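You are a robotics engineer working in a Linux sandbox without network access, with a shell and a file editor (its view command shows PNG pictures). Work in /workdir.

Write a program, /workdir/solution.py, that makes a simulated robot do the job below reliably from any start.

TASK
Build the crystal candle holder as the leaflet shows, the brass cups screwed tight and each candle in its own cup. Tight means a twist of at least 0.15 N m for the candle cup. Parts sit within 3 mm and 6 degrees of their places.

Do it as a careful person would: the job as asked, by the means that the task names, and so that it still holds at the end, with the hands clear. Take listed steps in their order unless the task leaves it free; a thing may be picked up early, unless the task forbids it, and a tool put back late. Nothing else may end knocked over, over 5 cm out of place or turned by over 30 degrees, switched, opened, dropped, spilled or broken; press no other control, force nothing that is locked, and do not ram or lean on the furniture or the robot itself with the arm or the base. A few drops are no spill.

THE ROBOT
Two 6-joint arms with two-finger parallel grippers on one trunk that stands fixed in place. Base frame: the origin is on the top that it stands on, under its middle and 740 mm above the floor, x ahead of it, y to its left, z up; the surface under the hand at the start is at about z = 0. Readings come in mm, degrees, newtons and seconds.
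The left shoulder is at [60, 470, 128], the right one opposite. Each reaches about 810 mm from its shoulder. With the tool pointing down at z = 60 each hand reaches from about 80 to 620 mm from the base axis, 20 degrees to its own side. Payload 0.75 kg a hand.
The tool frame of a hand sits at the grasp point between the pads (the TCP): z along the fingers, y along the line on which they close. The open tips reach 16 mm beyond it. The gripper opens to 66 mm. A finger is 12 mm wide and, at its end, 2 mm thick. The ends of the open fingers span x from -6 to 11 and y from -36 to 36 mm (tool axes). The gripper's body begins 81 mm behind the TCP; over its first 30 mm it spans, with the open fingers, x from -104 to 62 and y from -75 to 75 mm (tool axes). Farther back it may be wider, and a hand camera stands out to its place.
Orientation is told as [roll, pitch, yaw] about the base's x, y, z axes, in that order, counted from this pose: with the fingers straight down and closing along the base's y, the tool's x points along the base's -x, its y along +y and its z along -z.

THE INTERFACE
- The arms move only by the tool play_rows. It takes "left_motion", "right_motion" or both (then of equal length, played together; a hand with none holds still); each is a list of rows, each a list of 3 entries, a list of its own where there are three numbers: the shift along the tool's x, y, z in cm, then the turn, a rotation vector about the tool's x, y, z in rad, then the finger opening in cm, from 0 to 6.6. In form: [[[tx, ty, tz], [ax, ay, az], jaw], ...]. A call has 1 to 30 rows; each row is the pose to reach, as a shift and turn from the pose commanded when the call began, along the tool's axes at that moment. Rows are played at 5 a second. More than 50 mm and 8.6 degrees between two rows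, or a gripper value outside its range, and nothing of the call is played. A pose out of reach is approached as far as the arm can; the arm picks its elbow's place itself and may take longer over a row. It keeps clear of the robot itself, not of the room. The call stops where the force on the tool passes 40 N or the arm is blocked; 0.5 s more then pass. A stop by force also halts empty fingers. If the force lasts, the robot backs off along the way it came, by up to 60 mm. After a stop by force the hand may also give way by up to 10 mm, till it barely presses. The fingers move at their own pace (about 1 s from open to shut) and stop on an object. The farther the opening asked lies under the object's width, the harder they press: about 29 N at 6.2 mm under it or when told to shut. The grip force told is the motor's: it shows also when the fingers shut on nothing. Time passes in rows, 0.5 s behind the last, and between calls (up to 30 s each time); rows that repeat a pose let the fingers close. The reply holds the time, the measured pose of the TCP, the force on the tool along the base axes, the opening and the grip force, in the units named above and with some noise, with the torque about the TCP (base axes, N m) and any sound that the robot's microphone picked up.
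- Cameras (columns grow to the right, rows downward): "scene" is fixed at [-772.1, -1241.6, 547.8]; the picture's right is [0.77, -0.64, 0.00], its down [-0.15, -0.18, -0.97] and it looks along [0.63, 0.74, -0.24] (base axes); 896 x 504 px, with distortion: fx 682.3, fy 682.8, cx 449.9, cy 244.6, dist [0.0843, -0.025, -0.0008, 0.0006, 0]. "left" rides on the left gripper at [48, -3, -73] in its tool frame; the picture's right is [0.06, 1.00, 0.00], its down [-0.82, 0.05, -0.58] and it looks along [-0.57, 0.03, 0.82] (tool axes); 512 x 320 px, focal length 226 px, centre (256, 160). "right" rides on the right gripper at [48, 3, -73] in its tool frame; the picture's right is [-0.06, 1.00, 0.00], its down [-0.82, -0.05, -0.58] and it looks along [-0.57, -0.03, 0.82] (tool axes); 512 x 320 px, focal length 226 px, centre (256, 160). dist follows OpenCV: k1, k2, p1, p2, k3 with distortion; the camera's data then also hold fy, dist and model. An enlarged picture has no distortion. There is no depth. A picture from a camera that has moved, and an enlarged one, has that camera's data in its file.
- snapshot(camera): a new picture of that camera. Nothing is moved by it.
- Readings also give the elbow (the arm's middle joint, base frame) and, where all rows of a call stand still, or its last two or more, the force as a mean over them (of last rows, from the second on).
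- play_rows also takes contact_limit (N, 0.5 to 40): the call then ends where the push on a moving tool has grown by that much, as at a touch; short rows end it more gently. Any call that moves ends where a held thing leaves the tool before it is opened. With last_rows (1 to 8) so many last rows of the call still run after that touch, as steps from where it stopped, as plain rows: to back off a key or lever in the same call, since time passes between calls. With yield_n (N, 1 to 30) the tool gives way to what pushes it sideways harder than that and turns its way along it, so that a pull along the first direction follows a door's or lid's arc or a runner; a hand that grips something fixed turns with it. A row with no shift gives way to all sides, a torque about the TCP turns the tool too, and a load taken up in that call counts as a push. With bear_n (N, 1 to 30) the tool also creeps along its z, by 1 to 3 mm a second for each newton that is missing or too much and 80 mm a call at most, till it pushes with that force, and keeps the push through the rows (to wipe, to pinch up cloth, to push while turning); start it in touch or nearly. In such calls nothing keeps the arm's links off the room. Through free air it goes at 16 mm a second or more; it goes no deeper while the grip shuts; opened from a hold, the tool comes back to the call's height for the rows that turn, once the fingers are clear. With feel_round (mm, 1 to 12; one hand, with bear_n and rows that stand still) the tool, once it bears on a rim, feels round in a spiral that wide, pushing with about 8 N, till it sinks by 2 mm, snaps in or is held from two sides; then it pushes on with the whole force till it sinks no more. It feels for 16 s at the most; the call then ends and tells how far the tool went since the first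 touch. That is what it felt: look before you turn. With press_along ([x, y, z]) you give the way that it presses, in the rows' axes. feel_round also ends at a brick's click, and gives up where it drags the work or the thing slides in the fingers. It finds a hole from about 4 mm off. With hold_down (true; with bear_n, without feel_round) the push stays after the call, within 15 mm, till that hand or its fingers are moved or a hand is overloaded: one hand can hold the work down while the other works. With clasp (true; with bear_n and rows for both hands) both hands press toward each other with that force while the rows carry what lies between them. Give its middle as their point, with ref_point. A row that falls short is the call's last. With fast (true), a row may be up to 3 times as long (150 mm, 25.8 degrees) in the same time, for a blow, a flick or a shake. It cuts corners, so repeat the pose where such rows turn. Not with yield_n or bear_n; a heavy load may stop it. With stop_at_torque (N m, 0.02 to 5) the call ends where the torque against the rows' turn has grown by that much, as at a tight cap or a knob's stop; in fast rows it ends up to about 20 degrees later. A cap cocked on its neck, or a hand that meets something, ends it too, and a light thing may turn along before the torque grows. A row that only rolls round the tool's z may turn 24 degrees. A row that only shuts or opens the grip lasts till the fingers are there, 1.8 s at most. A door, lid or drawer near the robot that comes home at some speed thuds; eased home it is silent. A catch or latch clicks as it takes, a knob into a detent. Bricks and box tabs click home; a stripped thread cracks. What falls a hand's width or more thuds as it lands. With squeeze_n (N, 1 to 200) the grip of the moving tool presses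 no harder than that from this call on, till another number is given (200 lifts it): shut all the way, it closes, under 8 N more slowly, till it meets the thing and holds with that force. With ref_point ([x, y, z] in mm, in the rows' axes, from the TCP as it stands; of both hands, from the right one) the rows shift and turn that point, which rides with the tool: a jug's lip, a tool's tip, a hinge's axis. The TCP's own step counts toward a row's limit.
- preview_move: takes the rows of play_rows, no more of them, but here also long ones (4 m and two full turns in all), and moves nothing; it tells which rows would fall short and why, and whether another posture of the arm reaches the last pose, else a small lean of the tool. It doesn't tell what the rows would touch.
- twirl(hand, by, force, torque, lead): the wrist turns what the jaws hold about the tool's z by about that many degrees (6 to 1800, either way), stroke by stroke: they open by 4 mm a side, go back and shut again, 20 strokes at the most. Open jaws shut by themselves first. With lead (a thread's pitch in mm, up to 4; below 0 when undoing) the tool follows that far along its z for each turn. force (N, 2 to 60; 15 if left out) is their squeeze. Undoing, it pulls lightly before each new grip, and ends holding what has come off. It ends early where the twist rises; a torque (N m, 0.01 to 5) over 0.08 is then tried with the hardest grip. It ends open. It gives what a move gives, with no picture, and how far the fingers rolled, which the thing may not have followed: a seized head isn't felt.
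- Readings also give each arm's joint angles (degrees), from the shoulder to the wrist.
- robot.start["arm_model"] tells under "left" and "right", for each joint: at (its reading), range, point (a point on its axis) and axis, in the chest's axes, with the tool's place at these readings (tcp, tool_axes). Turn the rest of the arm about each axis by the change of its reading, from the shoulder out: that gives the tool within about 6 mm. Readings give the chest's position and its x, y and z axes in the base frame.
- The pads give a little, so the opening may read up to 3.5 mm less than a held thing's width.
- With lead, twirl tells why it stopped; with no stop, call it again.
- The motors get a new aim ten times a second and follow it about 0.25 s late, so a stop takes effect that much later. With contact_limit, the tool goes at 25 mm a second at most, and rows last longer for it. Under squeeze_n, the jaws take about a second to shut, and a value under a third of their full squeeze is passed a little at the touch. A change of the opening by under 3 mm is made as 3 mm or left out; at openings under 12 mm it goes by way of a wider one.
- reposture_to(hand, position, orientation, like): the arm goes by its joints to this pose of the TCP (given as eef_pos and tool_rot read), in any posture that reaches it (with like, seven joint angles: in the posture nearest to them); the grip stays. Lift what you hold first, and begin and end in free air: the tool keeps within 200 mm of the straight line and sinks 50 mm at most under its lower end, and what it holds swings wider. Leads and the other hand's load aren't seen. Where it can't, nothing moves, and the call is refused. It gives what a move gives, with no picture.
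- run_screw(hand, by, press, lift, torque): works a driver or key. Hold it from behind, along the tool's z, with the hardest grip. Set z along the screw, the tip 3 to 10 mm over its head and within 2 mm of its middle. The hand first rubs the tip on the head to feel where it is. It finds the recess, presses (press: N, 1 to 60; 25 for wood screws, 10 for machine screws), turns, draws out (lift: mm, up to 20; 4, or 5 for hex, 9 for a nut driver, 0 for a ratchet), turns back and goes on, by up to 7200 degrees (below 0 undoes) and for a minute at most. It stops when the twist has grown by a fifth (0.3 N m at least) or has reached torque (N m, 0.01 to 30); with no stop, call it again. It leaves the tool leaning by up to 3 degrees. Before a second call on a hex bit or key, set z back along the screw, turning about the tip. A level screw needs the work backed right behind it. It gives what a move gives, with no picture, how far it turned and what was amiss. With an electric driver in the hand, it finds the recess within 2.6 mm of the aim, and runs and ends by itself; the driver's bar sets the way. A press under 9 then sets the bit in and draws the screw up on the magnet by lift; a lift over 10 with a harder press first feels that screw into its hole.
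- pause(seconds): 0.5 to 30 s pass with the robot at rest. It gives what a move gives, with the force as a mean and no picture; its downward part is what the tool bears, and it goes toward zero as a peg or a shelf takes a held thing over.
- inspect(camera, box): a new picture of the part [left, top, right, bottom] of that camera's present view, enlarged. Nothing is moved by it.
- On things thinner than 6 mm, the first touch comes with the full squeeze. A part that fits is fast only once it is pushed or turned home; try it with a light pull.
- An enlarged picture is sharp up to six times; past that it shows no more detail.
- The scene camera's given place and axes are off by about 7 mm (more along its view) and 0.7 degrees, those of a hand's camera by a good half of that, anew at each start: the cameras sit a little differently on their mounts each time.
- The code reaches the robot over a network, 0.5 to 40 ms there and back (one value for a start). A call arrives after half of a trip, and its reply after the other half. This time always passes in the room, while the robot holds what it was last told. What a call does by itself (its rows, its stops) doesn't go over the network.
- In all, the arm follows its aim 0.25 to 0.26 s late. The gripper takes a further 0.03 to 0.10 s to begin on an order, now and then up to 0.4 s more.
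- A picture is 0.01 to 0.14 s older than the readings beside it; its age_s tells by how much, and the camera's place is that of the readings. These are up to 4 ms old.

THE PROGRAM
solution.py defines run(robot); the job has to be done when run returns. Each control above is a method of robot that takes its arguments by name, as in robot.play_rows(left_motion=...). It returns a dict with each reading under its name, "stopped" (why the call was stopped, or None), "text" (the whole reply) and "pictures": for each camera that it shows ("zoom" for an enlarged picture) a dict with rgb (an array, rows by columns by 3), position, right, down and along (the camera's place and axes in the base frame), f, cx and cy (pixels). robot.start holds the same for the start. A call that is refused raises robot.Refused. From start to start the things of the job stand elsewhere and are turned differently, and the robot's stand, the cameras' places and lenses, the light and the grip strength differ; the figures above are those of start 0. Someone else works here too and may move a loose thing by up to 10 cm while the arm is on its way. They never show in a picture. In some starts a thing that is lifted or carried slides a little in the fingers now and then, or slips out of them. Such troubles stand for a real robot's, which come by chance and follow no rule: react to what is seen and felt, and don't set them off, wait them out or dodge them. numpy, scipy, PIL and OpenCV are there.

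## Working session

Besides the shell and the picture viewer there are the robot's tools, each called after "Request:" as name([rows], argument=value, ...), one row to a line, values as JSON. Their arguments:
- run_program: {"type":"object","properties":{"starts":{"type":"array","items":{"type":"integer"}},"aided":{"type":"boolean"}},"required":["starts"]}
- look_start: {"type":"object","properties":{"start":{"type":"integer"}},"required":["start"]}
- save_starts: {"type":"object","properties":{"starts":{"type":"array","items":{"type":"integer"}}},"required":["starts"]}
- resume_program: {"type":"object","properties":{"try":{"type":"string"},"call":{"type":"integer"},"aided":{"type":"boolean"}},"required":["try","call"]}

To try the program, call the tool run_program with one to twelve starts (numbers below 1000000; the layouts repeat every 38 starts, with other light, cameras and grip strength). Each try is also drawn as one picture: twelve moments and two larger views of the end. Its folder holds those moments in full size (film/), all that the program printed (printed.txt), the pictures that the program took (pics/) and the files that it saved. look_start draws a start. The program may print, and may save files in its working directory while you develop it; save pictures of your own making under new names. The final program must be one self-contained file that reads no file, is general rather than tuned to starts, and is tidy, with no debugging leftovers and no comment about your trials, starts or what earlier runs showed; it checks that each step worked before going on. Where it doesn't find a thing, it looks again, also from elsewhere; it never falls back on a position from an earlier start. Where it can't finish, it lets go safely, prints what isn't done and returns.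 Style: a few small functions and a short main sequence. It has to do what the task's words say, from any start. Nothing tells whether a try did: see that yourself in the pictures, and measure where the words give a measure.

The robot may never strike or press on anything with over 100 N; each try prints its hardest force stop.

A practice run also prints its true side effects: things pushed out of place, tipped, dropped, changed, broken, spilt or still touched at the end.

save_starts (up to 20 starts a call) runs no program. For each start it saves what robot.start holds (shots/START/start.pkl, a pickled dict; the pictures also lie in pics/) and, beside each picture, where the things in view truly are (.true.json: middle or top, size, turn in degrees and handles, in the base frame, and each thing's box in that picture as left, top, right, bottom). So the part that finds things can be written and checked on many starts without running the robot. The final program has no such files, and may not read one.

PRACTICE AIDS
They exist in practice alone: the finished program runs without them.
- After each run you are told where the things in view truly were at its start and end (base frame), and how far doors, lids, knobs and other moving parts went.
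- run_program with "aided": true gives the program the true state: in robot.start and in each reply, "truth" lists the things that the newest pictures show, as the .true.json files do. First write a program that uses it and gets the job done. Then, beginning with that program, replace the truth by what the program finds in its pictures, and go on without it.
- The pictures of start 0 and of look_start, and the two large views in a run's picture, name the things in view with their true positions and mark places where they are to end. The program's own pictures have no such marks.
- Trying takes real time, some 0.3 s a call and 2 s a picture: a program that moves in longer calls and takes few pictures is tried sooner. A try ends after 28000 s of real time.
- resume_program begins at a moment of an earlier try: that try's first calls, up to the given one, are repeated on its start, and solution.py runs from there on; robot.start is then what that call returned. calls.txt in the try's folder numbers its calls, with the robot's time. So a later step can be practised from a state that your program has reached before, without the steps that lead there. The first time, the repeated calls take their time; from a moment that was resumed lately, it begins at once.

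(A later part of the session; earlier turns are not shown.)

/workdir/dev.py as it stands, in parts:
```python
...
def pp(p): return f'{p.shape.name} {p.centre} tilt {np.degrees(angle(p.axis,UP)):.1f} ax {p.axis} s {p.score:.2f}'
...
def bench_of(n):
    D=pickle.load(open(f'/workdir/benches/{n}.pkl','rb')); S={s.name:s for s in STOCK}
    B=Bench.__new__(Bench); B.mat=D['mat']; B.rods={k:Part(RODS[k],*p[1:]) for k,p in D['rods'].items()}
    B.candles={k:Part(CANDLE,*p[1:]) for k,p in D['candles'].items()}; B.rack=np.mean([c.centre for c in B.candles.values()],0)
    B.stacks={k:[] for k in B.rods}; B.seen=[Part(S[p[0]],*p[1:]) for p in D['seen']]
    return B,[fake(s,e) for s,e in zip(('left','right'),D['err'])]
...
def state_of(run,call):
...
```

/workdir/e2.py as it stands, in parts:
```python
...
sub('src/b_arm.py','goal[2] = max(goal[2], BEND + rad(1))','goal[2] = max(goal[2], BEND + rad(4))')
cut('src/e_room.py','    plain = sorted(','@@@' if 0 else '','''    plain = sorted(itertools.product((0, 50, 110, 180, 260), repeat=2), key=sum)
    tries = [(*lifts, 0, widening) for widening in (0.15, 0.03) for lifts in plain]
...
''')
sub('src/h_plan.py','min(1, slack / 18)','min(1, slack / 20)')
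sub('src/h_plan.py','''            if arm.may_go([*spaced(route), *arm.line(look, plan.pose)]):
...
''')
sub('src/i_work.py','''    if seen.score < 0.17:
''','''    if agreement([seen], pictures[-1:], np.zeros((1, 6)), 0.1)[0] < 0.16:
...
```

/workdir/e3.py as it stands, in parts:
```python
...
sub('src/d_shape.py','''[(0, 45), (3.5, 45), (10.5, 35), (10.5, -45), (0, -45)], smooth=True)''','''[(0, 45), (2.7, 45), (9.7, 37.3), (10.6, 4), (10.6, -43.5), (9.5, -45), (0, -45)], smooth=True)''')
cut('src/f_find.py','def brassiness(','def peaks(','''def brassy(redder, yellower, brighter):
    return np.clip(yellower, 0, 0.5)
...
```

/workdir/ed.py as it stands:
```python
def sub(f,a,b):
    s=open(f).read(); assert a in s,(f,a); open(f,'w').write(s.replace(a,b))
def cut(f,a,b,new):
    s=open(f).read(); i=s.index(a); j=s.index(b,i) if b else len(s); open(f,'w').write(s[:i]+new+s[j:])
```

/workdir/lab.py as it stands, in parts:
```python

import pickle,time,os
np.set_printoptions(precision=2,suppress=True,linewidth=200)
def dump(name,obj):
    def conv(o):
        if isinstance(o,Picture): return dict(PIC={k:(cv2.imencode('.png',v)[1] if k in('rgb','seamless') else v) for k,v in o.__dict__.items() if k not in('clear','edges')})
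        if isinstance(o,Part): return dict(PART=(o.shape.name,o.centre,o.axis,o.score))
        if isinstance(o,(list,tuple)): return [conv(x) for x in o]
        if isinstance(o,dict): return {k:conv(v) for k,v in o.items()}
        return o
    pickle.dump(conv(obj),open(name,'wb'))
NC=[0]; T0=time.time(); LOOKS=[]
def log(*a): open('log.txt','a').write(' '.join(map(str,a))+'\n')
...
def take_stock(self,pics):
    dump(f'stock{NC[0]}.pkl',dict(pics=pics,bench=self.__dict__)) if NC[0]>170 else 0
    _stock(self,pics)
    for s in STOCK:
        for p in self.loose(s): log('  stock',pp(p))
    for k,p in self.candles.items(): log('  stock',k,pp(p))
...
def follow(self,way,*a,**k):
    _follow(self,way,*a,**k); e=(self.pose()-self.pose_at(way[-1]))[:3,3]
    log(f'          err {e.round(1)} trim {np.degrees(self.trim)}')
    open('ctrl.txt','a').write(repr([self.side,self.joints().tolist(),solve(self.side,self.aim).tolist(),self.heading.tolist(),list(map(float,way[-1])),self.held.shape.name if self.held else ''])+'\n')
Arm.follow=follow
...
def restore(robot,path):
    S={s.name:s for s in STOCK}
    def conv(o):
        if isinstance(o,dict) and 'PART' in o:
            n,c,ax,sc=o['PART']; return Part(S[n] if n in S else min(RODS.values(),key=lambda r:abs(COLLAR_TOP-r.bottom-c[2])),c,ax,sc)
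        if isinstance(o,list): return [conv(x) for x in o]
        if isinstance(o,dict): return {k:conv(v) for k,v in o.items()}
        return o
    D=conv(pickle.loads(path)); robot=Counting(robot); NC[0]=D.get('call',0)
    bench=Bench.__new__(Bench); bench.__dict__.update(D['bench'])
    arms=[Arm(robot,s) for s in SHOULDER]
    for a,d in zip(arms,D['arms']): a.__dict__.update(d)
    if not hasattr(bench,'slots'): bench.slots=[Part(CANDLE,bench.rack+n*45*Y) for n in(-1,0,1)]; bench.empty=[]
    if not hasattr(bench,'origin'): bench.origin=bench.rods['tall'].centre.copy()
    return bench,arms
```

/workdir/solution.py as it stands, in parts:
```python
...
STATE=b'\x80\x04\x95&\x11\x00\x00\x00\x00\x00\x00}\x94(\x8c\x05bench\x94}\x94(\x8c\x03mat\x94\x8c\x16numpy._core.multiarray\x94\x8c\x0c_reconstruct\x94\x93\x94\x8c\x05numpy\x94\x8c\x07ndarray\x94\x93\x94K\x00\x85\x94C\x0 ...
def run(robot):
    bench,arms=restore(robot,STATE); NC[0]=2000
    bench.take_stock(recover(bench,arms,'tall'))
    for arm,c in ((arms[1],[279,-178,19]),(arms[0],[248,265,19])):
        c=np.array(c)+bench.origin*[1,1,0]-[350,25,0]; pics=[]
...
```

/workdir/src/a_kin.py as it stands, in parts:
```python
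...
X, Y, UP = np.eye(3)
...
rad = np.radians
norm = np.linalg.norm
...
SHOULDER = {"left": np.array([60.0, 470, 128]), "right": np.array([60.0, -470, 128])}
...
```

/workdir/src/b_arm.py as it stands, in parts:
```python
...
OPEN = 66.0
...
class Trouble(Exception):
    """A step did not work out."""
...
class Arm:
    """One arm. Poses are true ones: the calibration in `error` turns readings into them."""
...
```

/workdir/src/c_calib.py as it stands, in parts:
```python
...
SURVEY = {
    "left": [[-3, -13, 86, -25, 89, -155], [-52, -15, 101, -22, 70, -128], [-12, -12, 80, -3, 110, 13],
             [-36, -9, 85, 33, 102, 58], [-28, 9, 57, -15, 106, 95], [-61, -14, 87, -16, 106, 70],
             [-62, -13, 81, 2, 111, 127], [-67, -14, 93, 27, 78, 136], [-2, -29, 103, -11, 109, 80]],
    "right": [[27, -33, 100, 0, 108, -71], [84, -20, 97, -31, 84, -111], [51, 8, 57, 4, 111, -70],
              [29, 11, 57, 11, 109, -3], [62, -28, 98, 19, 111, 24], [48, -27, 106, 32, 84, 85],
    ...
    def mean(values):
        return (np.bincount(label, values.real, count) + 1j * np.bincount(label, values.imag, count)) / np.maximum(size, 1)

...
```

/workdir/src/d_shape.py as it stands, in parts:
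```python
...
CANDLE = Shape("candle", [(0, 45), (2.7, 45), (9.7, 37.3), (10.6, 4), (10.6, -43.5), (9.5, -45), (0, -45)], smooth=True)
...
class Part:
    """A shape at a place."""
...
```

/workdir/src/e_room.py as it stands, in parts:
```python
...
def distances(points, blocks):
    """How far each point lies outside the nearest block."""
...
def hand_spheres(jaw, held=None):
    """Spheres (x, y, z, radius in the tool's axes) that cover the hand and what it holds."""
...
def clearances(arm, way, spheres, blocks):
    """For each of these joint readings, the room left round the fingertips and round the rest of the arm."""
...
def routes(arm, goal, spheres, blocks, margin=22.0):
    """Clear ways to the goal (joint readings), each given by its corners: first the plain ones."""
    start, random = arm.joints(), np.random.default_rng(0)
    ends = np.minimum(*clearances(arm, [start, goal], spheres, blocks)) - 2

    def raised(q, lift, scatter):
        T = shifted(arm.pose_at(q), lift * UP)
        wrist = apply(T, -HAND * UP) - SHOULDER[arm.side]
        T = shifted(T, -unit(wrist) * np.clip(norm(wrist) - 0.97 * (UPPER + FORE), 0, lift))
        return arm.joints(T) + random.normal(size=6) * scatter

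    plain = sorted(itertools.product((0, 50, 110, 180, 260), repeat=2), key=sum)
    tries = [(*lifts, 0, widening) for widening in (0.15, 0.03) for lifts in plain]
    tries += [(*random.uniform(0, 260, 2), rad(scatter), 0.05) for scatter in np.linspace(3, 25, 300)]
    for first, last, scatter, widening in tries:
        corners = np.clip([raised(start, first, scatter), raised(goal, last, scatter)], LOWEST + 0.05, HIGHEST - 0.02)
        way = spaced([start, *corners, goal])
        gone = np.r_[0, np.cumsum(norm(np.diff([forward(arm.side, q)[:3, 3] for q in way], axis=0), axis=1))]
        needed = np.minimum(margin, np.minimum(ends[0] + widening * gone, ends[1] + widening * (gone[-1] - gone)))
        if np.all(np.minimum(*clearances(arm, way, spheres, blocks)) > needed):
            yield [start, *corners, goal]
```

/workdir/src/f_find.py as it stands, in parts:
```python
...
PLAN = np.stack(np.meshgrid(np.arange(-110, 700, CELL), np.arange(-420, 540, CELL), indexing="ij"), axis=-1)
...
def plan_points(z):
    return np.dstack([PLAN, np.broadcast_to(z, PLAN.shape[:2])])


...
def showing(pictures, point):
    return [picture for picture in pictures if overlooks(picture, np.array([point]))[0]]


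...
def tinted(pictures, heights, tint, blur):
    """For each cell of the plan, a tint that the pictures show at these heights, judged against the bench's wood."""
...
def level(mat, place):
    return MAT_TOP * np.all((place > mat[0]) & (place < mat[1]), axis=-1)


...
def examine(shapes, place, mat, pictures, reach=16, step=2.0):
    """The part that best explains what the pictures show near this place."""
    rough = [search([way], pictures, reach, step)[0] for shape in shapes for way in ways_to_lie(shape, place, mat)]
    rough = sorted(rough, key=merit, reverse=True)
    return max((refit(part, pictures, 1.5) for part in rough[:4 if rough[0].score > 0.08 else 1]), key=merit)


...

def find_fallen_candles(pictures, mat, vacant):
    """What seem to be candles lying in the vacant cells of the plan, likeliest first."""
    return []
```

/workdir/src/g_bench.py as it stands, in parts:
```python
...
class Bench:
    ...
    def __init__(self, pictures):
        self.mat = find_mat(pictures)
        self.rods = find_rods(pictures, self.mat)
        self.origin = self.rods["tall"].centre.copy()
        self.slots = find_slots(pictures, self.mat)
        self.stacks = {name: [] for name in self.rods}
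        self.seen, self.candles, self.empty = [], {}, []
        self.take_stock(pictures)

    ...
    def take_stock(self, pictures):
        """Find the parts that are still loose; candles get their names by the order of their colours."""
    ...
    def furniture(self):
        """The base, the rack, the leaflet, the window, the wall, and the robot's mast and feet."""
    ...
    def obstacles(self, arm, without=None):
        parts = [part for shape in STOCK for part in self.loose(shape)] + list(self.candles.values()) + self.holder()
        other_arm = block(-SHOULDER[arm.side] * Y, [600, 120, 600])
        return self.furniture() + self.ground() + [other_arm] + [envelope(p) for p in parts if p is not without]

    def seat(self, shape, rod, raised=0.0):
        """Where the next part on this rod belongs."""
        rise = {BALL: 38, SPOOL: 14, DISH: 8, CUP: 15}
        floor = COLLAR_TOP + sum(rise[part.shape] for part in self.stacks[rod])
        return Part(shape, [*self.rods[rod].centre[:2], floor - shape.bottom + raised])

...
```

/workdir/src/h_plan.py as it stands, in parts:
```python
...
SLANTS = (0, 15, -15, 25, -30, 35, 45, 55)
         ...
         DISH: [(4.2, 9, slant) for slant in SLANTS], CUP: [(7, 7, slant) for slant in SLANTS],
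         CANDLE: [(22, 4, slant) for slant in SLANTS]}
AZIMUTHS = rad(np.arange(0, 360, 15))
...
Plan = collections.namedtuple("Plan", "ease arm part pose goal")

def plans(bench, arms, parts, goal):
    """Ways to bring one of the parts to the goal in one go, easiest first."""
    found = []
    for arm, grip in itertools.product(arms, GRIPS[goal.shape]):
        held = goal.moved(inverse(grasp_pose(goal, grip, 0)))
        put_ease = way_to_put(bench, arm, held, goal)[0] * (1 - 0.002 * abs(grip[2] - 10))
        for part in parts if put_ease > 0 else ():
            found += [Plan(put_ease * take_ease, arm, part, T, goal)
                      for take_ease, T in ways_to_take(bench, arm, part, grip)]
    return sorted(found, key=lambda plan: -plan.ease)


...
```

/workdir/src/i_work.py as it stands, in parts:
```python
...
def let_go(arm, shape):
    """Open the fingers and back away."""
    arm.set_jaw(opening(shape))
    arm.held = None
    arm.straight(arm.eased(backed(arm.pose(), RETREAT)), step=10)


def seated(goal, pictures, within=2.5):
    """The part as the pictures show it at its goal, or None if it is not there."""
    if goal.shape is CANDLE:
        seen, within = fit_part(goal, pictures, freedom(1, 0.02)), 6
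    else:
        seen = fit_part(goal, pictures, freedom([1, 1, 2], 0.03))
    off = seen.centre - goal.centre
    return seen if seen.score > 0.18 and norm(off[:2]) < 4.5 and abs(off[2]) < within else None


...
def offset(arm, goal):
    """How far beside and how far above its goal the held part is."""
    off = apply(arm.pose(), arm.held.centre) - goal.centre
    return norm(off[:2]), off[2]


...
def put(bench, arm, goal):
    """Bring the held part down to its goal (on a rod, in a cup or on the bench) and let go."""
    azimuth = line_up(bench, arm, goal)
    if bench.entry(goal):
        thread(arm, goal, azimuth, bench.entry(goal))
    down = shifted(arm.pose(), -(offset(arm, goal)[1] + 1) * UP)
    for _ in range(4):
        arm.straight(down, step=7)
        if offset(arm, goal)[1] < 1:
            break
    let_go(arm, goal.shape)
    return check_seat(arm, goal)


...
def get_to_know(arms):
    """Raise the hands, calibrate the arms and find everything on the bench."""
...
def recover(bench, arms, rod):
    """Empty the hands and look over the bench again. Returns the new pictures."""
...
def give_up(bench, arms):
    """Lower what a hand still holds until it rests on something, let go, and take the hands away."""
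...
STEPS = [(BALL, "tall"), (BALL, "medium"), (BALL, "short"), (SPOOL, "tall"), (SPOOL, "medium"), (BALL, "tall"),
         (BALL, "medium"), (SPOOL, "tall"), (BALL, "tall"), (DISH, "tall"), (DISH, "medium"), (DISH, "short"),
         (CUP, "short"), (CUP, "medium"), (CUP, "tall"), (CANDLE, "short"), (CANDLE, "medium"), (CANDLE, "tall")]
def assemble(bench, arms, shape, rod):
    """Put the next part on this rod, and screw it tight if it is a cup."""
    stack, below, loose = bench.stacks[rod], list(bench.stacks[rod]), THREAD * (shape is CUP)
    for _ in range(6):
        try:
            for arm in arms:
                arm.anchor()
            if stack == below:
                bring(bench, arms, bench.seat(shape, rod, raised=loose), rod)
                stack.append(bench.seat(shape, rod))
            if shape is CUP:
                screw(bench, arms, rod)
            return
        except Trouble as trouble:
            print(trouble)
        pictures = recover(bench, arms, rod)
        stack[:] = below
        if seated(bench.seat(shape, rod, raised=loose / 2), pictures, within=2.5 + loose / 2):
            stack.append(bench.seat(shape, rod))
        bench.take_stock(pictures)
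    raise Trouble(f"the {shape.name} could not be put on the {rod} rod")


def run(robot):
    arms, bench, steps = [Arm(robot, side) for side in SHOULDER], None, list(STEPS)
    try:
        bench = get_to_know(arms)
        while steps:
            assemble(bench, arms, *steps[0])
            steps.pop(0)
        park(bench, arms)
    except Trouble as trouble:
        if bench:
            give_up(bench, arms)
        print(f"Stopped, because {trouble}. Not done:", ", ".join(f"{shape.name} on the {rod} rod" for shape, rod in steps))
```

View /workdir/v/m.png

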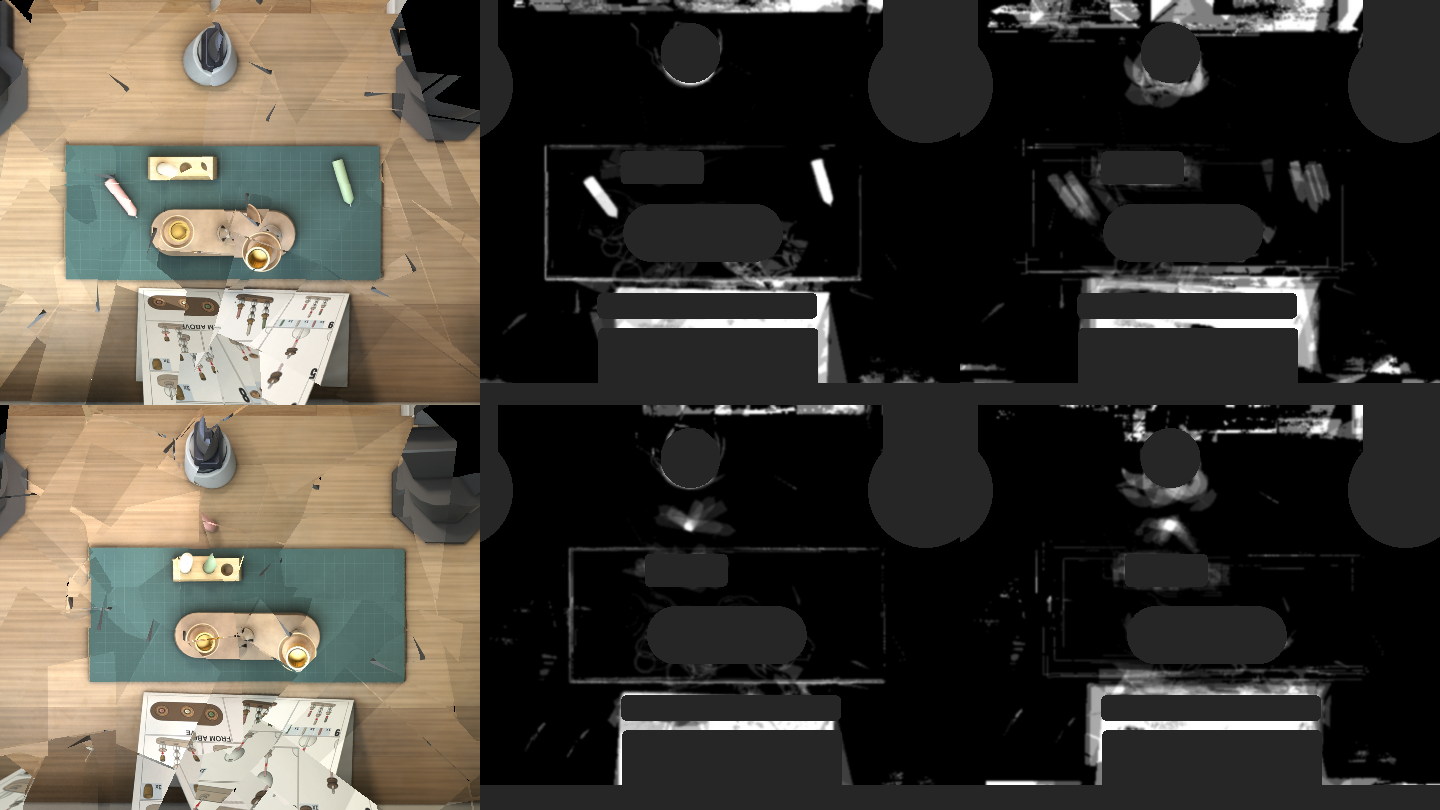

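```bash
cd /workdir && cat > e4.py <<'E'
from ed import *
cut('src/f_find.py','def find_fallen_candles(','','''def find_stray_candles(pictures, mat, vacant):
    """What seem to be candles lying or standing in the vacant cells of the plan, likeliest first."""
    blobs, _ = ndimage.label((tinted(pictures, level(mat, PLAN) + 12, waxy, 4) > 0.55) & vacant)
    places = [PLAN[blobs == blob].mean(0) for blob, size in enumerate(np.bincount(blobs.ravel())) if 15 < size < 800]
    candles = [examine([CANDLE], place, mat, showing(pictures, [*place, 20]), reach=20) for place in places]
    return sorted((candle for candle in candles if candle.score > 0.22), key=lambda candle: -candle.score)
''')
sub('src/g_bench.py','find_fallen_candles','find_stray_candles')
sub('src/h_plan.py','''         CANDLE: [(22, 4, slant) for slant in SLANTS]}''','''         CANDLE: [(22, 4, slant) for slant in SLANTS[:6]] + [(5, 10, slant) for slant in (45, 55, -45, -55)]}''')
sub('src/i_work.py','''    return seen if seen.score > 0.18 and norm(off[:2]) < 4.5 and abs(off[2]) < within else None''',
'''    plain = seen.score > (0.25 if len(pictures) == 1 else 0.19)
    return seen if plain and norm(off[:2]) < 4.5 and abs(off[2]) < within else None''')
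sub('src/i_work.py','''            break
    let_go(arm, goal.shape)
''','''            break
    if offset(arm, goal)[0] > 7:
        raise Trouble(f"the {goal.shape.name} has come down beside its place")
    let_go(arm, goal.shape)
''')
E
python e4.py; cat > t8.py <<'E'
from dev import *
for f in ['runs/027_start38/stock2172.pkl']+sorted(glob.glob('runs/026_start2/stock*'))[:2]:
    B,pics=state_of(f,0); B.slots=[Part(CANDLE,s.centre) for s in B.slots]
    t=time.time(); B.take_stock(pics); print(f,round(time.time()-t),[(k,pp(c)) for k,c in B.candles.items()])
    vacant=distances(plan_points(22.0), B.furniture()) > 10
    blobs, _ = ndimage.label((tinted(pics, level(B.mat, PLAN) + 12, waxy, 4) > 0.55) & vacant)
    places = [PLAN[blobs == blob].mean(0) for blob, size in enumerate(np.bincount(blobs.ravel())) if 15 < size < 800]
    print([(p.round(),round(examine([CANDLE], p, B.mat, showing(pics, [*p, 20]), reach=20).score,2)) for p in places])
# clearance of the survey postures over a finished holder
for n in (0,4,2,3,30,31):
    B,arms=bench_of(n); B.origin=B.rods['tall'].centre; B.slots=[Part(CANDLE,B.rack+k*45*Y) for k in(-1,0,1)]; B.seen=[]; B.candles={}
    for shape,rod in STEPS: B.stacks[rod].append(B.seat(shape,rod) if shape is not CANDLE else Part(CANDLE,B.rods[rod].centre+51*UP))
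    print(n,[np.minimum(*clearances(a,rad(SURVEY[a.side]),hand_spheres(OPEN),B.obstacles(a))).round() for a in arms])
E
python t8.py
```

```text
runs/027_start38/stock2172.pkl 13 [('green', 'candle [253.02 265.6   19.43] tilt 90.0 ax [0.96 0.28 0.  ] s 0.77'), ('cream', 'candle [ 225.   -101.21   59.32] tilt 0.0 ax [0. 0. 1.] s 0.47'), ('pink', 'candle [ 284.19 -177.26   19.64] tilt 90.0 ax [0.8 0.6 0. ] s 0.70')]
[(array([-107., -344.]), np.float64(0.25)), (array([-102.,  370.]), np.float64(0.4)), (array([53.,  7.]), np.float64(0.13)), (array([251., 264.]), np.float64(0.77)), (array([ 282., -179.]), np.float64(0.7)), (array([448., 256.]), np.float64(0.1))]
runs/026_start2/stock1179.pkl 12 [('green', 'candle [218.79  -6.76  59.1 ] tilt 0.0 ax [0. 0. 1.] s 0.49'), ('cream', 'candle [219.29 -51.91  59.23] tilt 0.0 ax [0. 0. 1.] s 0.49'), ('pink', 'candle [129.49  -0.98  44.96] tilt 0.0 ax [0. 0. 1.] s 0.61')]
[(array([-101.,   65.]), np.float64(0.22)), (array([-102.,  169.]), np.float64(0.35)), (array([-104.,  299.]), np.float64(-0.07)), (array([-97., 128.]), np.float64(0.0)), (array([129.,  -2.]), np.float64(0.61)), (array([467., -81.]), np.float64(0.1))]
runs/026_start2/stock1353.pkl 13 [('green', 'candle [218.75  -6.72  58.93] tilt 0.0 ax [0. 0. 1.] s 0.48'), ('cream', 'candle [219.23 -51.78  59.16] tilt 0.0 ax [0. 0. 1.] s 0.49'), ('pink', 'candle [129.53  -1.    44.99] tilt 0.0 ax [0. 0. 1.] s 0.62')]
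[(array([129.,  -3.]), np.float64(0.62)), (array([449., 224.]), np.float64(0.12)), (array([467., -96.]), np.float64(0.3))]
0 [array([ 81.,  68.,  81.,  90., 130.,  71.,  76.,  71.,  78.]), array([167., 131., 152., 152., 180., 198., 112., 146., 203.])]Traceback (most recent call last):
  File "/workdir/t8.py", line 11, in <module>
    B,arms=bench_of(n); B.origin=B.rods['tall'].centre; B.slots=[Part(CANDLE,B.rack+k*45*Y) for k in(-1,0,1)]; B.seen=[]; B.candles={}
           ~~~~~~~~^^^
  File "/workdir/dev.py", line 56, in bench_of
    D=pickle.load(open(f'/workdir/benches/{n}.pkl','rb')); S={s.name:s for s in STOCK}
                  ~~~~^^^^^^^^^^^^^^^^^^^^^^^^^^^^^^^^^^
FileNotFoundError: [Errno 2] No such file or directory: '/workdir/benches/4.pkl'
```

```bash
cd /workdir && cat > e5.py <<'E'
from ed import *
sub('src/f_find.py','candle.score > 0.22','candle.score > 0.42')
sub('src/e_room.py','''    ends = np.minimum(*clearances(arm, [start, goal], spheres, blocks)) - 2
''','''    ends = np.minimum(*clearances(arm, [start, goal], spheres, blocks)) - 2
    if ends[1] < -3:
        return
''')
sub('src/h_plan.py','''def plans(bench, arms, parts, goal):
    """Ways to bring one of the parts to the goal in one go, easiest first."""''','''def plans(bench, arms, parts, goal):
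    """Ways to bring one of the parts to the goal in one go, easiest first; after a setback, in a looser order."""''')
sub('src/h_plan.py','''            found += [Plan(put_ease * take_ease, arm, part, T, goal)
''','''            whim = np.random.uniform(max(0.5, 1 - 0.2 * bench.setbacks), 1)
            found += [Plan(put_ease * take_ease * whim, arm, part, T, goal)
''')
sub('src/g_bench.py','''        self.seen, self.candles, self.empty = [], {}, []
''','''        self.seen, self.candles, self.empty, self.setbacks = [], {}, [], 0
''')
sub('src/i_work.py','''    for _ in range(6):
        try:
            for arm in arms:''','''    for bench.setbacks in range(6):
        try:
            for arm in arms:''')
cut('src/i_work.py','def run(robot):','','''def remaining(stacks):
    """The steps that are still to be done."""
    return [(shape, rod) for n, (shape, rod) in enumerate(STEPS) if sum(r == rod for _, r in STEPS[:n]) >= len(stacks[rod])]


def check_candles(bench, arms):
    """Look over the finished holder, and note a candle that has not stayed in its cup."""
    pictures = recover(bench, arms, None)
    for stack in bench.stacks.values():
        if not seated(stack[-1], pictures):
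            stack.pop()
            bench.take_stock(pictures)


def run(robot):
    arms, bench = [Arm(robot, side) for side in SHOULDER], None
    try:
        bench = get_to_know(arms)
        for _ in range(3):
            for shape, rod in remaining(bench.stacks):
                assemble(bench, arms, shape, rod)
            check_candles(bench, arms)
            if not remaining(bench.stacks):
                return
    except Trouble as trouble:
        print(trouble)
    if bench:
        give_up(bench, arms)
    print("Not done:", ", ".join(f"{shape.name} on the {rod} rod" for shape, rod in (remaining(bench.stacks) if bench else STEPS)))
''')
sub('lab.py',"    if not hasattr(bench,'origin')","    bench.setbacks=0\n    if not hasattr(bench,'origin')")
sub('lab.py',"""dump(f'stock{NC[0]}.pkl',dict(pics=pics,bench=self.__dict__)) if NC[0]>170 else 0""","""dump(f'stock{NC[0]}.pkl',dict(pics=pics,bench=self.__dict__)) if NC[0]>170 and len(glob.glob('stock*'))<3 else 0""")
sub('lab.py',"import pickle,time,os","import pickle,time,os,glob")
sub('lab.py',"""    open('ctrl.txt','a')""","""    if 0: open('ctrl.txt','a')""")
E
python e5.py; cat > resume.py <<'E'
def run(robot):
    bench,arms=restore(robot,STATE)
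    for step in remaining(bench.stacks):
        assemble(bench,arms,*step)
    check_candles(bench,arms); print(remaining(bench.stacks))
E
cat > t8.py <<'E'
from dev import *
for sh in ((0,0),(50,50),(0,50),(-100,0),(-50,0),(-50,50)):
    B,arms=bench_of(0); 
    for r in B.rods.values(): r.centre[:2]+=sh
    B.origin=B.rods['tall'].centre; B.slots=[Part(CANDLE,B.rack+k*45*Y) for k in(-1,0,1)]; B.seen=[]; B.candles={}
    for shape,rod in STEPS: B.stacks[rod].append(B.seat(shape,rod))
    print(sh,[np.minimum(*clearances(a,rad(SURVEY[a.side]),hand_spheres(OPEN),B.obstacles(a))).round() for a in arms], remaining(B.stacks))
E
python t8.py; python mk.py
```

```text
(0, 0) [array([ 81.,  68.,  81.,  90., 130.,  71.,  76.,  71.,  78.]), array([167., 131., 152., 152., 180., 198., 112., 146., 203.])] []
(50, 50) [array([131., 118., 131., 140.,  94., 112., 126., 120., 128.]), array([167., 131., 190., 195., 180., 198., 142., 168., 203.])] []
(0, 50) [array([131.,  83., 131., 131.,  99., 112., 126.,  88., 128.]), array([167., 131., 176., 152., 180., 198., 132., 174., 203.])] []
(-100, 0) [array([ 81.,  29.,  81.,  90., 101.,  71.,  76.,  69.,  78.]), array([167., 131., 161.,  52., 180., 165., 119.,  97., 157.])] []
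(-50, 0) [array([ 81.,  42.,  81.,  90., 133.,  71.,  76.,  71.,  78.]), array([167., 131., 151., 102., 180., 189., 119., 137., 203.])] []
(-50, 50) [array([131.,  47., 131., 132., 115., 112., 126.,  58., 128.]), array([167., 131., 175., 102., 180., 198., 137., 143., 203.])] []
```

Request:
run_program(starts=[79,51,42,22,31,40])

```text
start 79: the program ran to its end; ended at 1835 s after 1876 calls; force stops 0; side effects: none; picture: runs/028_start79/film.png
truly, at the start (base frame, mm): crystal ball middle [121.0, 138.0, 28.0], turned 132.0 degrees; crystal ball middle [290.0, 280.0, 28.0], turned 91.0 degrees; drip dish middle [182.0, -206.0, 16.0], turned 130.0 degrees; green candle middle [120.0, -57.0, 59.0], turned -90.0 degrees; spool spacer middle [129.0, 52.0, 16.0], turned 171.0 degrees; crystal ball middle [-65.0, 207.0, 19.0], turned -147.0 degrees; spool spacer middle [360.0, 267.0, 12.0], turned -86.0 degrees; crystal ball middle [197.0, 392.0, 19.0], turned 106.0 degrees; drip dish middle [67.0, -275.0, 12.0], turned -80.0 degrees; cream candle middle [120.0, -102.0, 59.0], turned -90.0 degrees; crystal ball middle [377.0, 401.0, 19.0], turned -30.0 degrees; drip dish middle [377.0, -264.0, 7.0], turned 159.0 degrees; pink candle middle [120.0, -12.0, 59.0], turned -90.0 degrees; candle cup middle [5.0, -123.0, 17.0], turned 169.0 degrees; candle cup middle [143.0, -317.0, 15.0], turned -4.0 degrees; candle cup middle [285.0, -234.0, 26.0], turned 14.0 degrees
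truly, at the end (base frame, mm): crystal ball middle [249.0, 25.0, 62.0], turned -17.0 degrees; spool spacer middle [249.0, 24.0, 88.0], turned 84.0 degrees; crystal ball middle [250.0, 125.0, 62.0], turned 81.0 degrees; drip dish middle [250.0, 124.0, 140.0], turned 57.0 degrees; green candle middle [120.0, -57.0, 59.0], turned -90.0 degrees; crystal ball middle [250.0, 24.0, 166.0], turned -83.0 degrees; spool spacer middle [250.0, 124.0, 88.0], turned 7.0 degrees; crystal ball middle [250.0, 25.0, 114.0], turned -162.0 degrees; spool spacer middle [250.0, 24.0, 140.0], turned 93.0 degrees; crystal ball middle [250.0, 125.0, 114.0], turned -104.0 degrees; drip dish middle [250.0, 25.0, 192.0], turned -137.0 degrees; cream candle middle [120.0, -102.0, 59.0], turned -90.0 degrees; crystal ball middle [250.0, -76.0, 62.0], turned -45.0 degrees; drip dish middle [251.0, -75.0, 88.0], turned -65.0 degrees; pink candle middle [120.0, -12.0, 59.0], turned -90.0 degrees; candle cup middle [250.0, 125.0, 158.0], turned 165.0 degrees
no cup is within reach
no cup is within reach
no cup is within reach
no cup is within reach
no cup is within reach
no cup is within reach
the cup could not be put on the tall rod
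Not done: cup on the tall rod, candle on the short rod, candle on the medium rod, candle on the tall rod

start 51: the program ran to its end; ended at 1426 s after 1405 calls; force stops 1, the hardest at 40 N; side effects: none; picture: runs/028_start51/film.png
truly, at the start (base frame, mm): crystal ball middle [302.0, 436.0, 19.0], turned 126.0 degrees; spool spacer middle [385.0, 290.0, 16.0], turned 178.0 degrees; crystal ball middle [274.0, 319.0, 28.0], turned -26.0 degrees; drip dish middle [72.0, -215.0, 7.0], turned 151.0 degrees; green candle middle [220.0, -57.0, 59.0], turned -90.0 degrees; crystal ball middle [300.0, 245.0, 28.0], turned 2.0 degrees; spool spacer middle [115.0, 140.0, 7.0], turned -121.0 degrees; crystal ball middle [224.0, 110.0, 28.0], turned -89.0 degrees; crystal ball middle [511.0, 307.0, 19.0], turned -157.0 degrees; drip dish middle [163.0, -205.0, 11.0], turned 91.0 degrees; cream candle middle [220.0, -102.0, 59.0], turned -90.0 degrees; crystal ball middle [449.0, 411.0, 19.0], turned 49.0 degrees; drip dish middle [280.0, -296.0, 13.0], turned 107.0 degrees; pink candle middle [220.0, -12.0, 59.0], turned -90.0 degrees; candle cup middle [442.0, -270.0, 26.0], turned -68.0 degrees; candle cup middle [364.0, -263.0, 26.0], turned -20.0 degrees
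truly, at the end (base frame, mm): crystal ball middle [350.0, 27.0, 166.0], turned 111.0 degrees; spool spacer middle [349.0, 127.0, 88.0], turned -52.0 degrees; crystal ball middle [350.0, 27.0, 114.0], turned -56.0 degrees; drip dish middle [350.0, -74.0, 88.0], turned -30.0 degrees; green candle middle [349.0, 127.0, 201.0], turned -45.0 degrees; crystal ball middle [350.0, 27.0, 62.0], turned -57.0 degrees; spool spacer middle [349.0, 27.0, 88.0], turned -105.0 degrees; spool spacer middle [349.0, 27.0, 140.0], turned -40.0 degrees; crystal ball middle [349.0, -73.0, 62.0], turned -37.0 degrees; drip dish middle [350.0, 27.0, 192.0], turned 1.0 degrees; cream candle middle [349.0, 27.0, 253.0], turned 15.0 degrees; crystal ball middle [349.0, 127.0, 114.0], turned 32.0 degrees; drip dish middle [349.0, 127.0, 140.0], turned -149.0 degrees; pink candle middle [350.0, -74.0, 149.0], turned 165.0 degrees; candle cup middle [349.0, 127.0, 158.0], turned -142.0 degrees; candle cup middle [350.0, 27.0, 210.0], turned 48.0 degrees
the left arm was stopped: stopped in row 1 (left hand): the force on the tool passed its limit at 40 N (the readings are from after the stop); the commanded pose is now the measured one
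a spool is not where it was seen

start 42: the program ran to its end; ended at 420 s after 397 calls; force stops 0; side effects: none; picture: runs/028_start42/film.png
truly, at the start (base frame, mm): crystal ball middle [361.0, 472.0, 19.0], turned -149.0 degrees; spool spacer middle [291.0, 161.0, 16.0], turned -164.0 degrees; crystal ball middle [183.0, 177.0, 19.0], turned -48.0 degrees; drip dish middle [159.0, -124.0, 7.0], turned 92.0 degrees; green candle middle [270.0, -7.0, 59.0], turned -90.0 degrees; crystal ball middle [360.0, 355.0, 28.0], turned -90.0 degrees; spool spacer middle [176.0, 426.0, 7.0], turned -178.0 degrees; crystal ball middle [339.0, 297.0, 28.0], turned 2.0 degrees; spool spacer middle [534.0, 426.0, 7.0], turned 89.0 degrees; crystal ball middle [440.0, 297.0, 28.0], turned -99.0 degrees; drip dish middle [365.0, -130.0, 16.0], turned -90.0 degrees; cream candle middle [270.0, -52.0, 59.0], turned -90.0 degrees; crystal ball middle [86.0, 206.0, 19.0], turned 53.0 degrees; drip dish middle [450.0, -130.0, 16.0], turned -90.0 degrees; pink candle middle [270.0, 38.0, 59.0], turned -90.0 degrees; candle cup middle [301.0, -208.0, 26.0], turned -90.0 degrees
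truly, at the end (base frame, mm): crystal ball middle [400.0, 74.0, 114.0], turned 152.0 degrees; spool spacer middle [400.0, 74.0, 88.0], turned -75.0 degrees; crystal ball middle [400.0, 174.0, 114.0], turned -62.0 degrees; drip dish middle [159.0, -124.0, 7.0], turned 92.0 degrees; green candle middle [270.0, -7.0, 59.0], turned -90.0 degrees; crystal ball middle [400.0, -26.0, 62.0], turned -120.0 degrees; spool spacer middle [177.0, 424.0, 7.0], turned 174.0 degrees; crystal ball middle [400.0, 74.0, 62.0], turned -74.0 degrees; spool spacer middle [400.0, 174.0, 88.0], turned -74.0 degrees; crystal ball middle [400.0, 175.0, 62.0], turned 33.0 degrees; drip dish middle [365.0, -130.0, 16.0], turned -90.0 degrees; cream candle middle [270.0, -52.0, 59.0], turned -90.0 degrees; crystal ball middle [86.0, 206.0, 19.0], turned 53.0 degrees; drip dish middle [450.0, -130.0, 16.0], turned -90.0 degrees; pink candle middle [270.0, 38.0, 59.0], turned -90.0 degrees; candle cup middle [301.0, -208.0, 26.0], turned -90.0 degrees
the left arm was stopped: out of reach
there is no place to put the spool down
there is no place to put the spool down
there is no place to put the spool down
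the hands could not be cleared
Not done: spool on the tall rod, ball on the tall rod, dish on the tall rod, dish on the medium rod, dish on the short rod, cup on the short rod, cup on the medium rod, cup on the tall rod, candle on the short rod, candle on the medium rod, candle on the tall rod

start 22: the program ran to its end; ended at 1920 s after 2136 calls; force stops 0; side effects: none; picture: runs/028_start22/film.png
truly, at the start (base frame, mm): crystal ball middle [109.0, 260.0, 19.0], turned 20.0 degrees; spool spacer middle [281.0, 106.0, 16.0], turned 56.0 degrees; crystal ball middle [129.0, 77.0, 19.0], turned 41.0 degrees; drip dish middle [302.0, -231.0, 16.0], turned -94.0 degrees; green candle middle [270.0, -7.0, 59.0], turned -90.0 degrees; crystal ball middle [153.0, 243.0, 19.0], turned 134.0 degrees; crystal ball middle [303.0, 225.0, 28.0], turned 158.0 degrees; spool spacer middle [212.0, 343.0, 7.0], turned -59.0 degrees; crystal ball middle [368.0, 408.0, 21.0], turned -131.0 degrees; drip dish middle [572.0, -208.0, 7.0], turned -88.0 degrees; cream candle middle [270.0, -52.0, 59.0], turned -90.0 degrees; crystal ball middle [463.0, 278.0, 28.0], turned 0.0 degrees; drip dish middle [450.0, -130.0, 16.0], turned -90.0 degrees; pink candle middle [270.0, 38.0, 59.0], turned -90.0 degrees; candle cup middle [335.0, -149.0, 26.0], turned -86.0 degrees; candle cup middle [238.0, -205.0, 26.0], turned 167.0 degrees
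truly, at the end (base frame, mm): crystal ball middle [398.0, 77.0, 166.0], turned 5.0 degrees; spool spacer middle [398.0, 177.0, 88.0], turned 162.0 degrees; crystal ball middle [399.0, -23.0, 62.0], turned -62.0 degrees; drip dish middle [399.0, 77.0, 192.0], turned -124.0 degrees; green candle middle [398.0, 177.0, 201.0], turned 15.0 degrees; crystal ball middle [399.0, 76.0, 114.0], turned -61.0 degrees; spool spacer middle [398.0, 77.0, 88.0], turned 13.0 degrees; crystal ball middle [398.0, 177.0, 62.0], turned 143.0 degrees; spool spacer middle [398.0, 77.0, 140.0], turned -88.0 degrees; crystal ball middle [398.0, 77.0, 62.0], turned 144.0 degrees; drip dish middle [399.0, -24.0, 88.0], turned 17.0 degrees; cream candle middle [399.0, 77.0, 253.0], turned -104.0 degrees; crystal ball middle [399.0, 177.0, 114.0], turned -18.0 degrees; drip dish middle [399.0, 177.0, 140.0], turned -70.0 degrees; pink candle middle [399.0, -24.0, 149.0], turned -90.0 degrees; candle cup middle [399.0, -23.0, 106.0], turned -41.0 degrees
a ball is not where it was seen
no dish could be taken
no cup could be taken

start 31: the program ran to its end; ended at 1926 s after 2148 calls; force stops 0; side effects: none; picture: runs/028_start31/film.png
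truly, at the start (base frame, mm): crystal ball middle [207.0, 320.0, 28.0], turned -59.0 degrees; spool spacer middle [224.0, 123.0, 16.0], turned -166.0 degrees; crystal ball middle [234.0, 456.0, 19.0], turned -143.0 degrees; drip dish middle [186.0, -122.0, 16.0], turned -4.0 degrees; green candle middle [170.0, -7.0, 59.0], turned -90.0 degrees; crystal ball middle [72.0, 213.0, 19.0], turned -22.0 degrees; spool spacer middle [117.0, 311.0, 12.0], turned 130.0 degrees; crystal ball middle [502.0, 409.0, 19.0], turned -73.0 degrees; spool spacer middle [210.0, 187.0, 16.0], turned 36.0 degrees; crystal ball middle [-24.0, 323.0, 19.0], turned 40.0 degrees; drip dish middle [467.0, -241.0, 7.0], turned 117.0 degrees; cream candle middle [170.0, -52.0, 59.0], turned -90.0 degrees; crystal ball middle [456.0, 330.0, 19.0], turned -119.0 degrees; drip dish middle [345.0, -113.0, 16.0], turned -2.0 degrees; pink candle middle [170.0, 38.0, 59.0], turned -90.0 degrees; candle cup middle [147.0, -209.0, 26.0], turned 52.0 degrees
truly, at the end (base frame, mm): crystal ball middle [300.0, -26.0, 62.0], turned -73.0 degrees; spool spacer middle [300.0, 74.0, 140.0], turned 164.0 degrees; crystal ball middle [301.0, 74.0, 114.0], turned 113.0 degrees; drip dish middle [301.0, 174.0, 140.0], turned -138.0 degrees; green candle middle [170.0, -7.0, 59.0], turned -90.0 degrees; crystal ball middle [300.0, 74.0, 166.0], turned -36.0 degrees; spool spacer middle [301.0, 74.0, 88.0], turned -30.0 degrees; crystal ball middle [300.0, 74.0, 62.0], turned -58.0 degrees; spool spacer middle [300.0, 174.0, 88.0], turned 5.0 degrees; crystal ball middle [300.0, 175.0, 114.0], turned -93.0 degrees; drip dish middle [300.0, 74.0, 192.0], turned 72.0 degrees; cream candle middle [170.0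, -52.0, 59.0], turned -90.0 degrees; crystal ball middle [301.0, 174.0, 62.0], turned -29.0 degrees; drip dish middle [300.0, -25.0, 88.0], turned -79.0 degrees; pink candle middle [170.0, 38.0, 59.0], turned -90.0 degrees; candle cup middle [300.0, -26.0, 106.0], turned -176.0 degrees
the left arm was stopped: out of reach
a cup is not where it was seen
no cup is within reach
no cup is within reach
no cup is within reach
no cup is within reach
no cup is within reach
no cup is within reach
the cup could not be put on the tall rod
Not done: cup on the tall rod, candle on the short rod, candle on the medium rod, candle on the tall rod

start 40: the program ran to its end; ended at 1832 s after 1887 calls; force stops 1, the hardest at 41 N; side effects: none; picture: runs/028_start40/film.png
truly, at the start (base frame, mm): spool spacer middle [276.0, 341.0, 16.0], turned 63.0 degrees; crystal ball middle [467.0, 441.0, 19.0], turned -48.0 degrees; drip dish middle [317.0, -215.0, 16.0], turned -124.0 degrees; green candle middle [220.0, -7.0, 59.0], turned -90.0 degrees; crystal ball middle [287.0, 470.0, 19.0], turned 86.0 degrees; spool spacer middle [84.0, 97.0, 7.0], turned 39.0 degrees; crystal ball middle [388.0, 274.0, 28.0], turned -167.0 degrees; spool spacer middle [257.0, 106.0, 16.0], turned 115.0 degrees; crystal ball middle [390.0, 355.0, 28.0], turned -90.0 degrees; drip dish middle [116.0, -66.0, 7.0], turned 55.0 degrees; cream candle middle [220.0, -52.0, 59.0], turned -90.0 degrees; crystal ball middle [508.0, 341.0, 19.0], turned 173.0 degrees; drip dish middle [400.0, -130.0, 16.0], turned -90.0 degrees; pink candle middle [220.0, 38.0, 59.0], turned -90.0 degrees; candle cup middle [235.0, -127.0, 26.0], turned -60.0 degrees; candle cup middle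 [32.0, -108.0, 17.0], turned 66.0 degrees
truly, at the end (base frame, mm): crystal ball middle [351.0, 174.0, 114.0], turned 19.0 degrees; spool spacer middle [351.0, 174.0, 88.0], turned 109.0 degrees; crystal ball middle [350.0, 74.0, 114.0], turned -92.0 degrees; drip dish middle [350.0, 174.0, 140.0], turned 43.0 degrees; green candle middle [350.0, 174.0, 201.0], turned -45.0 degrees; crystal ball middle [350.0, 174.0, 62.0], turned 10.0 degrees; spool spacer middle [350.0, 74.0, 88.0], turned 113.0 degrees; crystal ball middle [350.0, 74.0, 166.0], turned -110.0 degrees; spool spacer middle [350.0, 74.0, 140.0], turned 130.0 degrees; crystal ball middle [350.0, 74.0, 62.0], turned -45.0 degrees; drip dish middle [350.0, 74.0, 192.0], turned 133.0 degrees; cream candle middle [350.0, 74.0, 253.0], turned -120.0 degrees; crystal ball middle [350.0, -26.0, 62.0], turned -96.0 degrees; drip dish middle [351.0, -25.0, 88.0], turned 5.0 degrees; pink candle middle [350.0, -25.0, 149.0], turned 165.0 degrees; candle cup middle [350.0, 174.0, 158.0], turned -154.0 degrees
the left arm was stopped: stopped in row 5 (left hand): the held thing left the tool; the commanded pose is now the measured one
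the left arm was stopped: stopped in row 1 (left hand): the force on the tool passed its limit at 41 N (the readings are from after the stop); the commanded pose is now the measured one
the left arm was stopped: stopped in row 1 (left hand): the held thing left the tool; the commanded pose is now the measured one
the cup does not go on
```

```bash
cd /workdir; cat > tr.sh <<'E'
#!/bin/bash
# tr.sh run [before]: the troubles of a run with what led to them
grep -v '^    ' runs/$1/log.txt | grep -v "stock\|holder\|^RECOVER\|^errors\|^rods" | grep -B${2:-5} '!!' | sed 's/ ax \[0\. 0\. 1\.\]//; s/  */ /g' | uniq | cut -c1-${3:-150}
E
chmod +x tr.sh; for s in 51 42 22; do echo "=== $s"; ./tr.sh 028_start$s 4; done
```

```text
=== 51
STEP spool tall call 243 real 244
 plan 0.36 left spool [123.1 139.2 7.1] s 0.38 slant 35 -> [358.5 24.4 87.5]
 locate spool [123.5 138.8 6.8] s 0.59 moved [ 0.44 -0.4 -0.31]
 locate spool [123.8 138.6 6.5] s 0.53 moved [ 0.29 -0.13 -0.36]
 !! take: the left arm was stopped: stopped in row 1 (left hand): the force on the tool passed its limit at 40 N (the readings are from after the stop
--
 seat spool [357.4 24.9 87.9] ax [0. 0.01 1. ] s 0.41 off [-0.69 0.16 0.41]
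STEP spool medium call 475 real 366
 plan 0.63 left spool [393.3 289.1 16. ] s 0.46 slant 0 -> [358. 124.8 87.5]
 locate spool [393.4 289.5 16.3] s 0.62 moved [0.09 0.43 0.28]
 !! locate: a spool is not where it was seen
 !! take: a spool is not where it was seen
=== 42
STEP spool tall call 363 real 358
 plan 0.39 left spool [175.2 423.5 7. ] s 0.33 slant 30 -> [399.5 73.2 139.5]
 locate spool [174.6 424.2 6.9] s 0.52 moved [-0.64 0.75 -0.1 ]
 locate spool [174.6 424.1 7. ] s 0.49 moved [ 0. -0.11 0.09]
 !! take: the left arm was stopped: out of reach
 in hand spool [-3.6 0.3 11.1] ax [ 0.81 -0. -0.59] s 0.51 moved [-1.82 0.28 0.58] [ -0.18 -22.8 -0.16] world spool [176.1 423.3 44.7] ax [-0.39 0.11 
 in hand spool [-3.4 0.2 10.9] ax [ 0.8 0. -0.6] s 0.51 moved [ 0.23 -0.05 -0.23] [0.11 0.67 0.14] world spool [177.1 423.5 62.3] ax [-0.39 0.1 0.91] 
 in hand spool [-3.5 0.2 11. ] ax [ 0.81 0. -0.59] s 0.51 moved [-0.1 -0.01 0.04] [-0.03 -0.69 -0.04] world spool [176.5 423.8 78.5] ax [-0.4 0.1 0.91
 !! recover: the hands could not be cleared
 !! assemble: the hands could not be cleared
=== 22
 in hand spool [-0.3 -0.2 10.3] ax [-0.03 0.02 -1. ] s 0.48 moved [-0.48 -0.24 -0.25] [1.15 1.6 0. ] world spool [404.9 173.2 176.3] ax [0.01 0.04 1. 
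 seat spool [403.6 174.9 88.6] ax [-0.02 -0. 1. ] s 0.41 off [-0.27 0.55 1.08]
STEP ball tall call 319 real 315
 plan 0.95 left ball [466.7 277.3 28.1] s 0.31 slant 35 -> [404. 74.4 113.5]
 !! locate: a ball is not where it was seen
 !! take: a ball is not where it was seen
```

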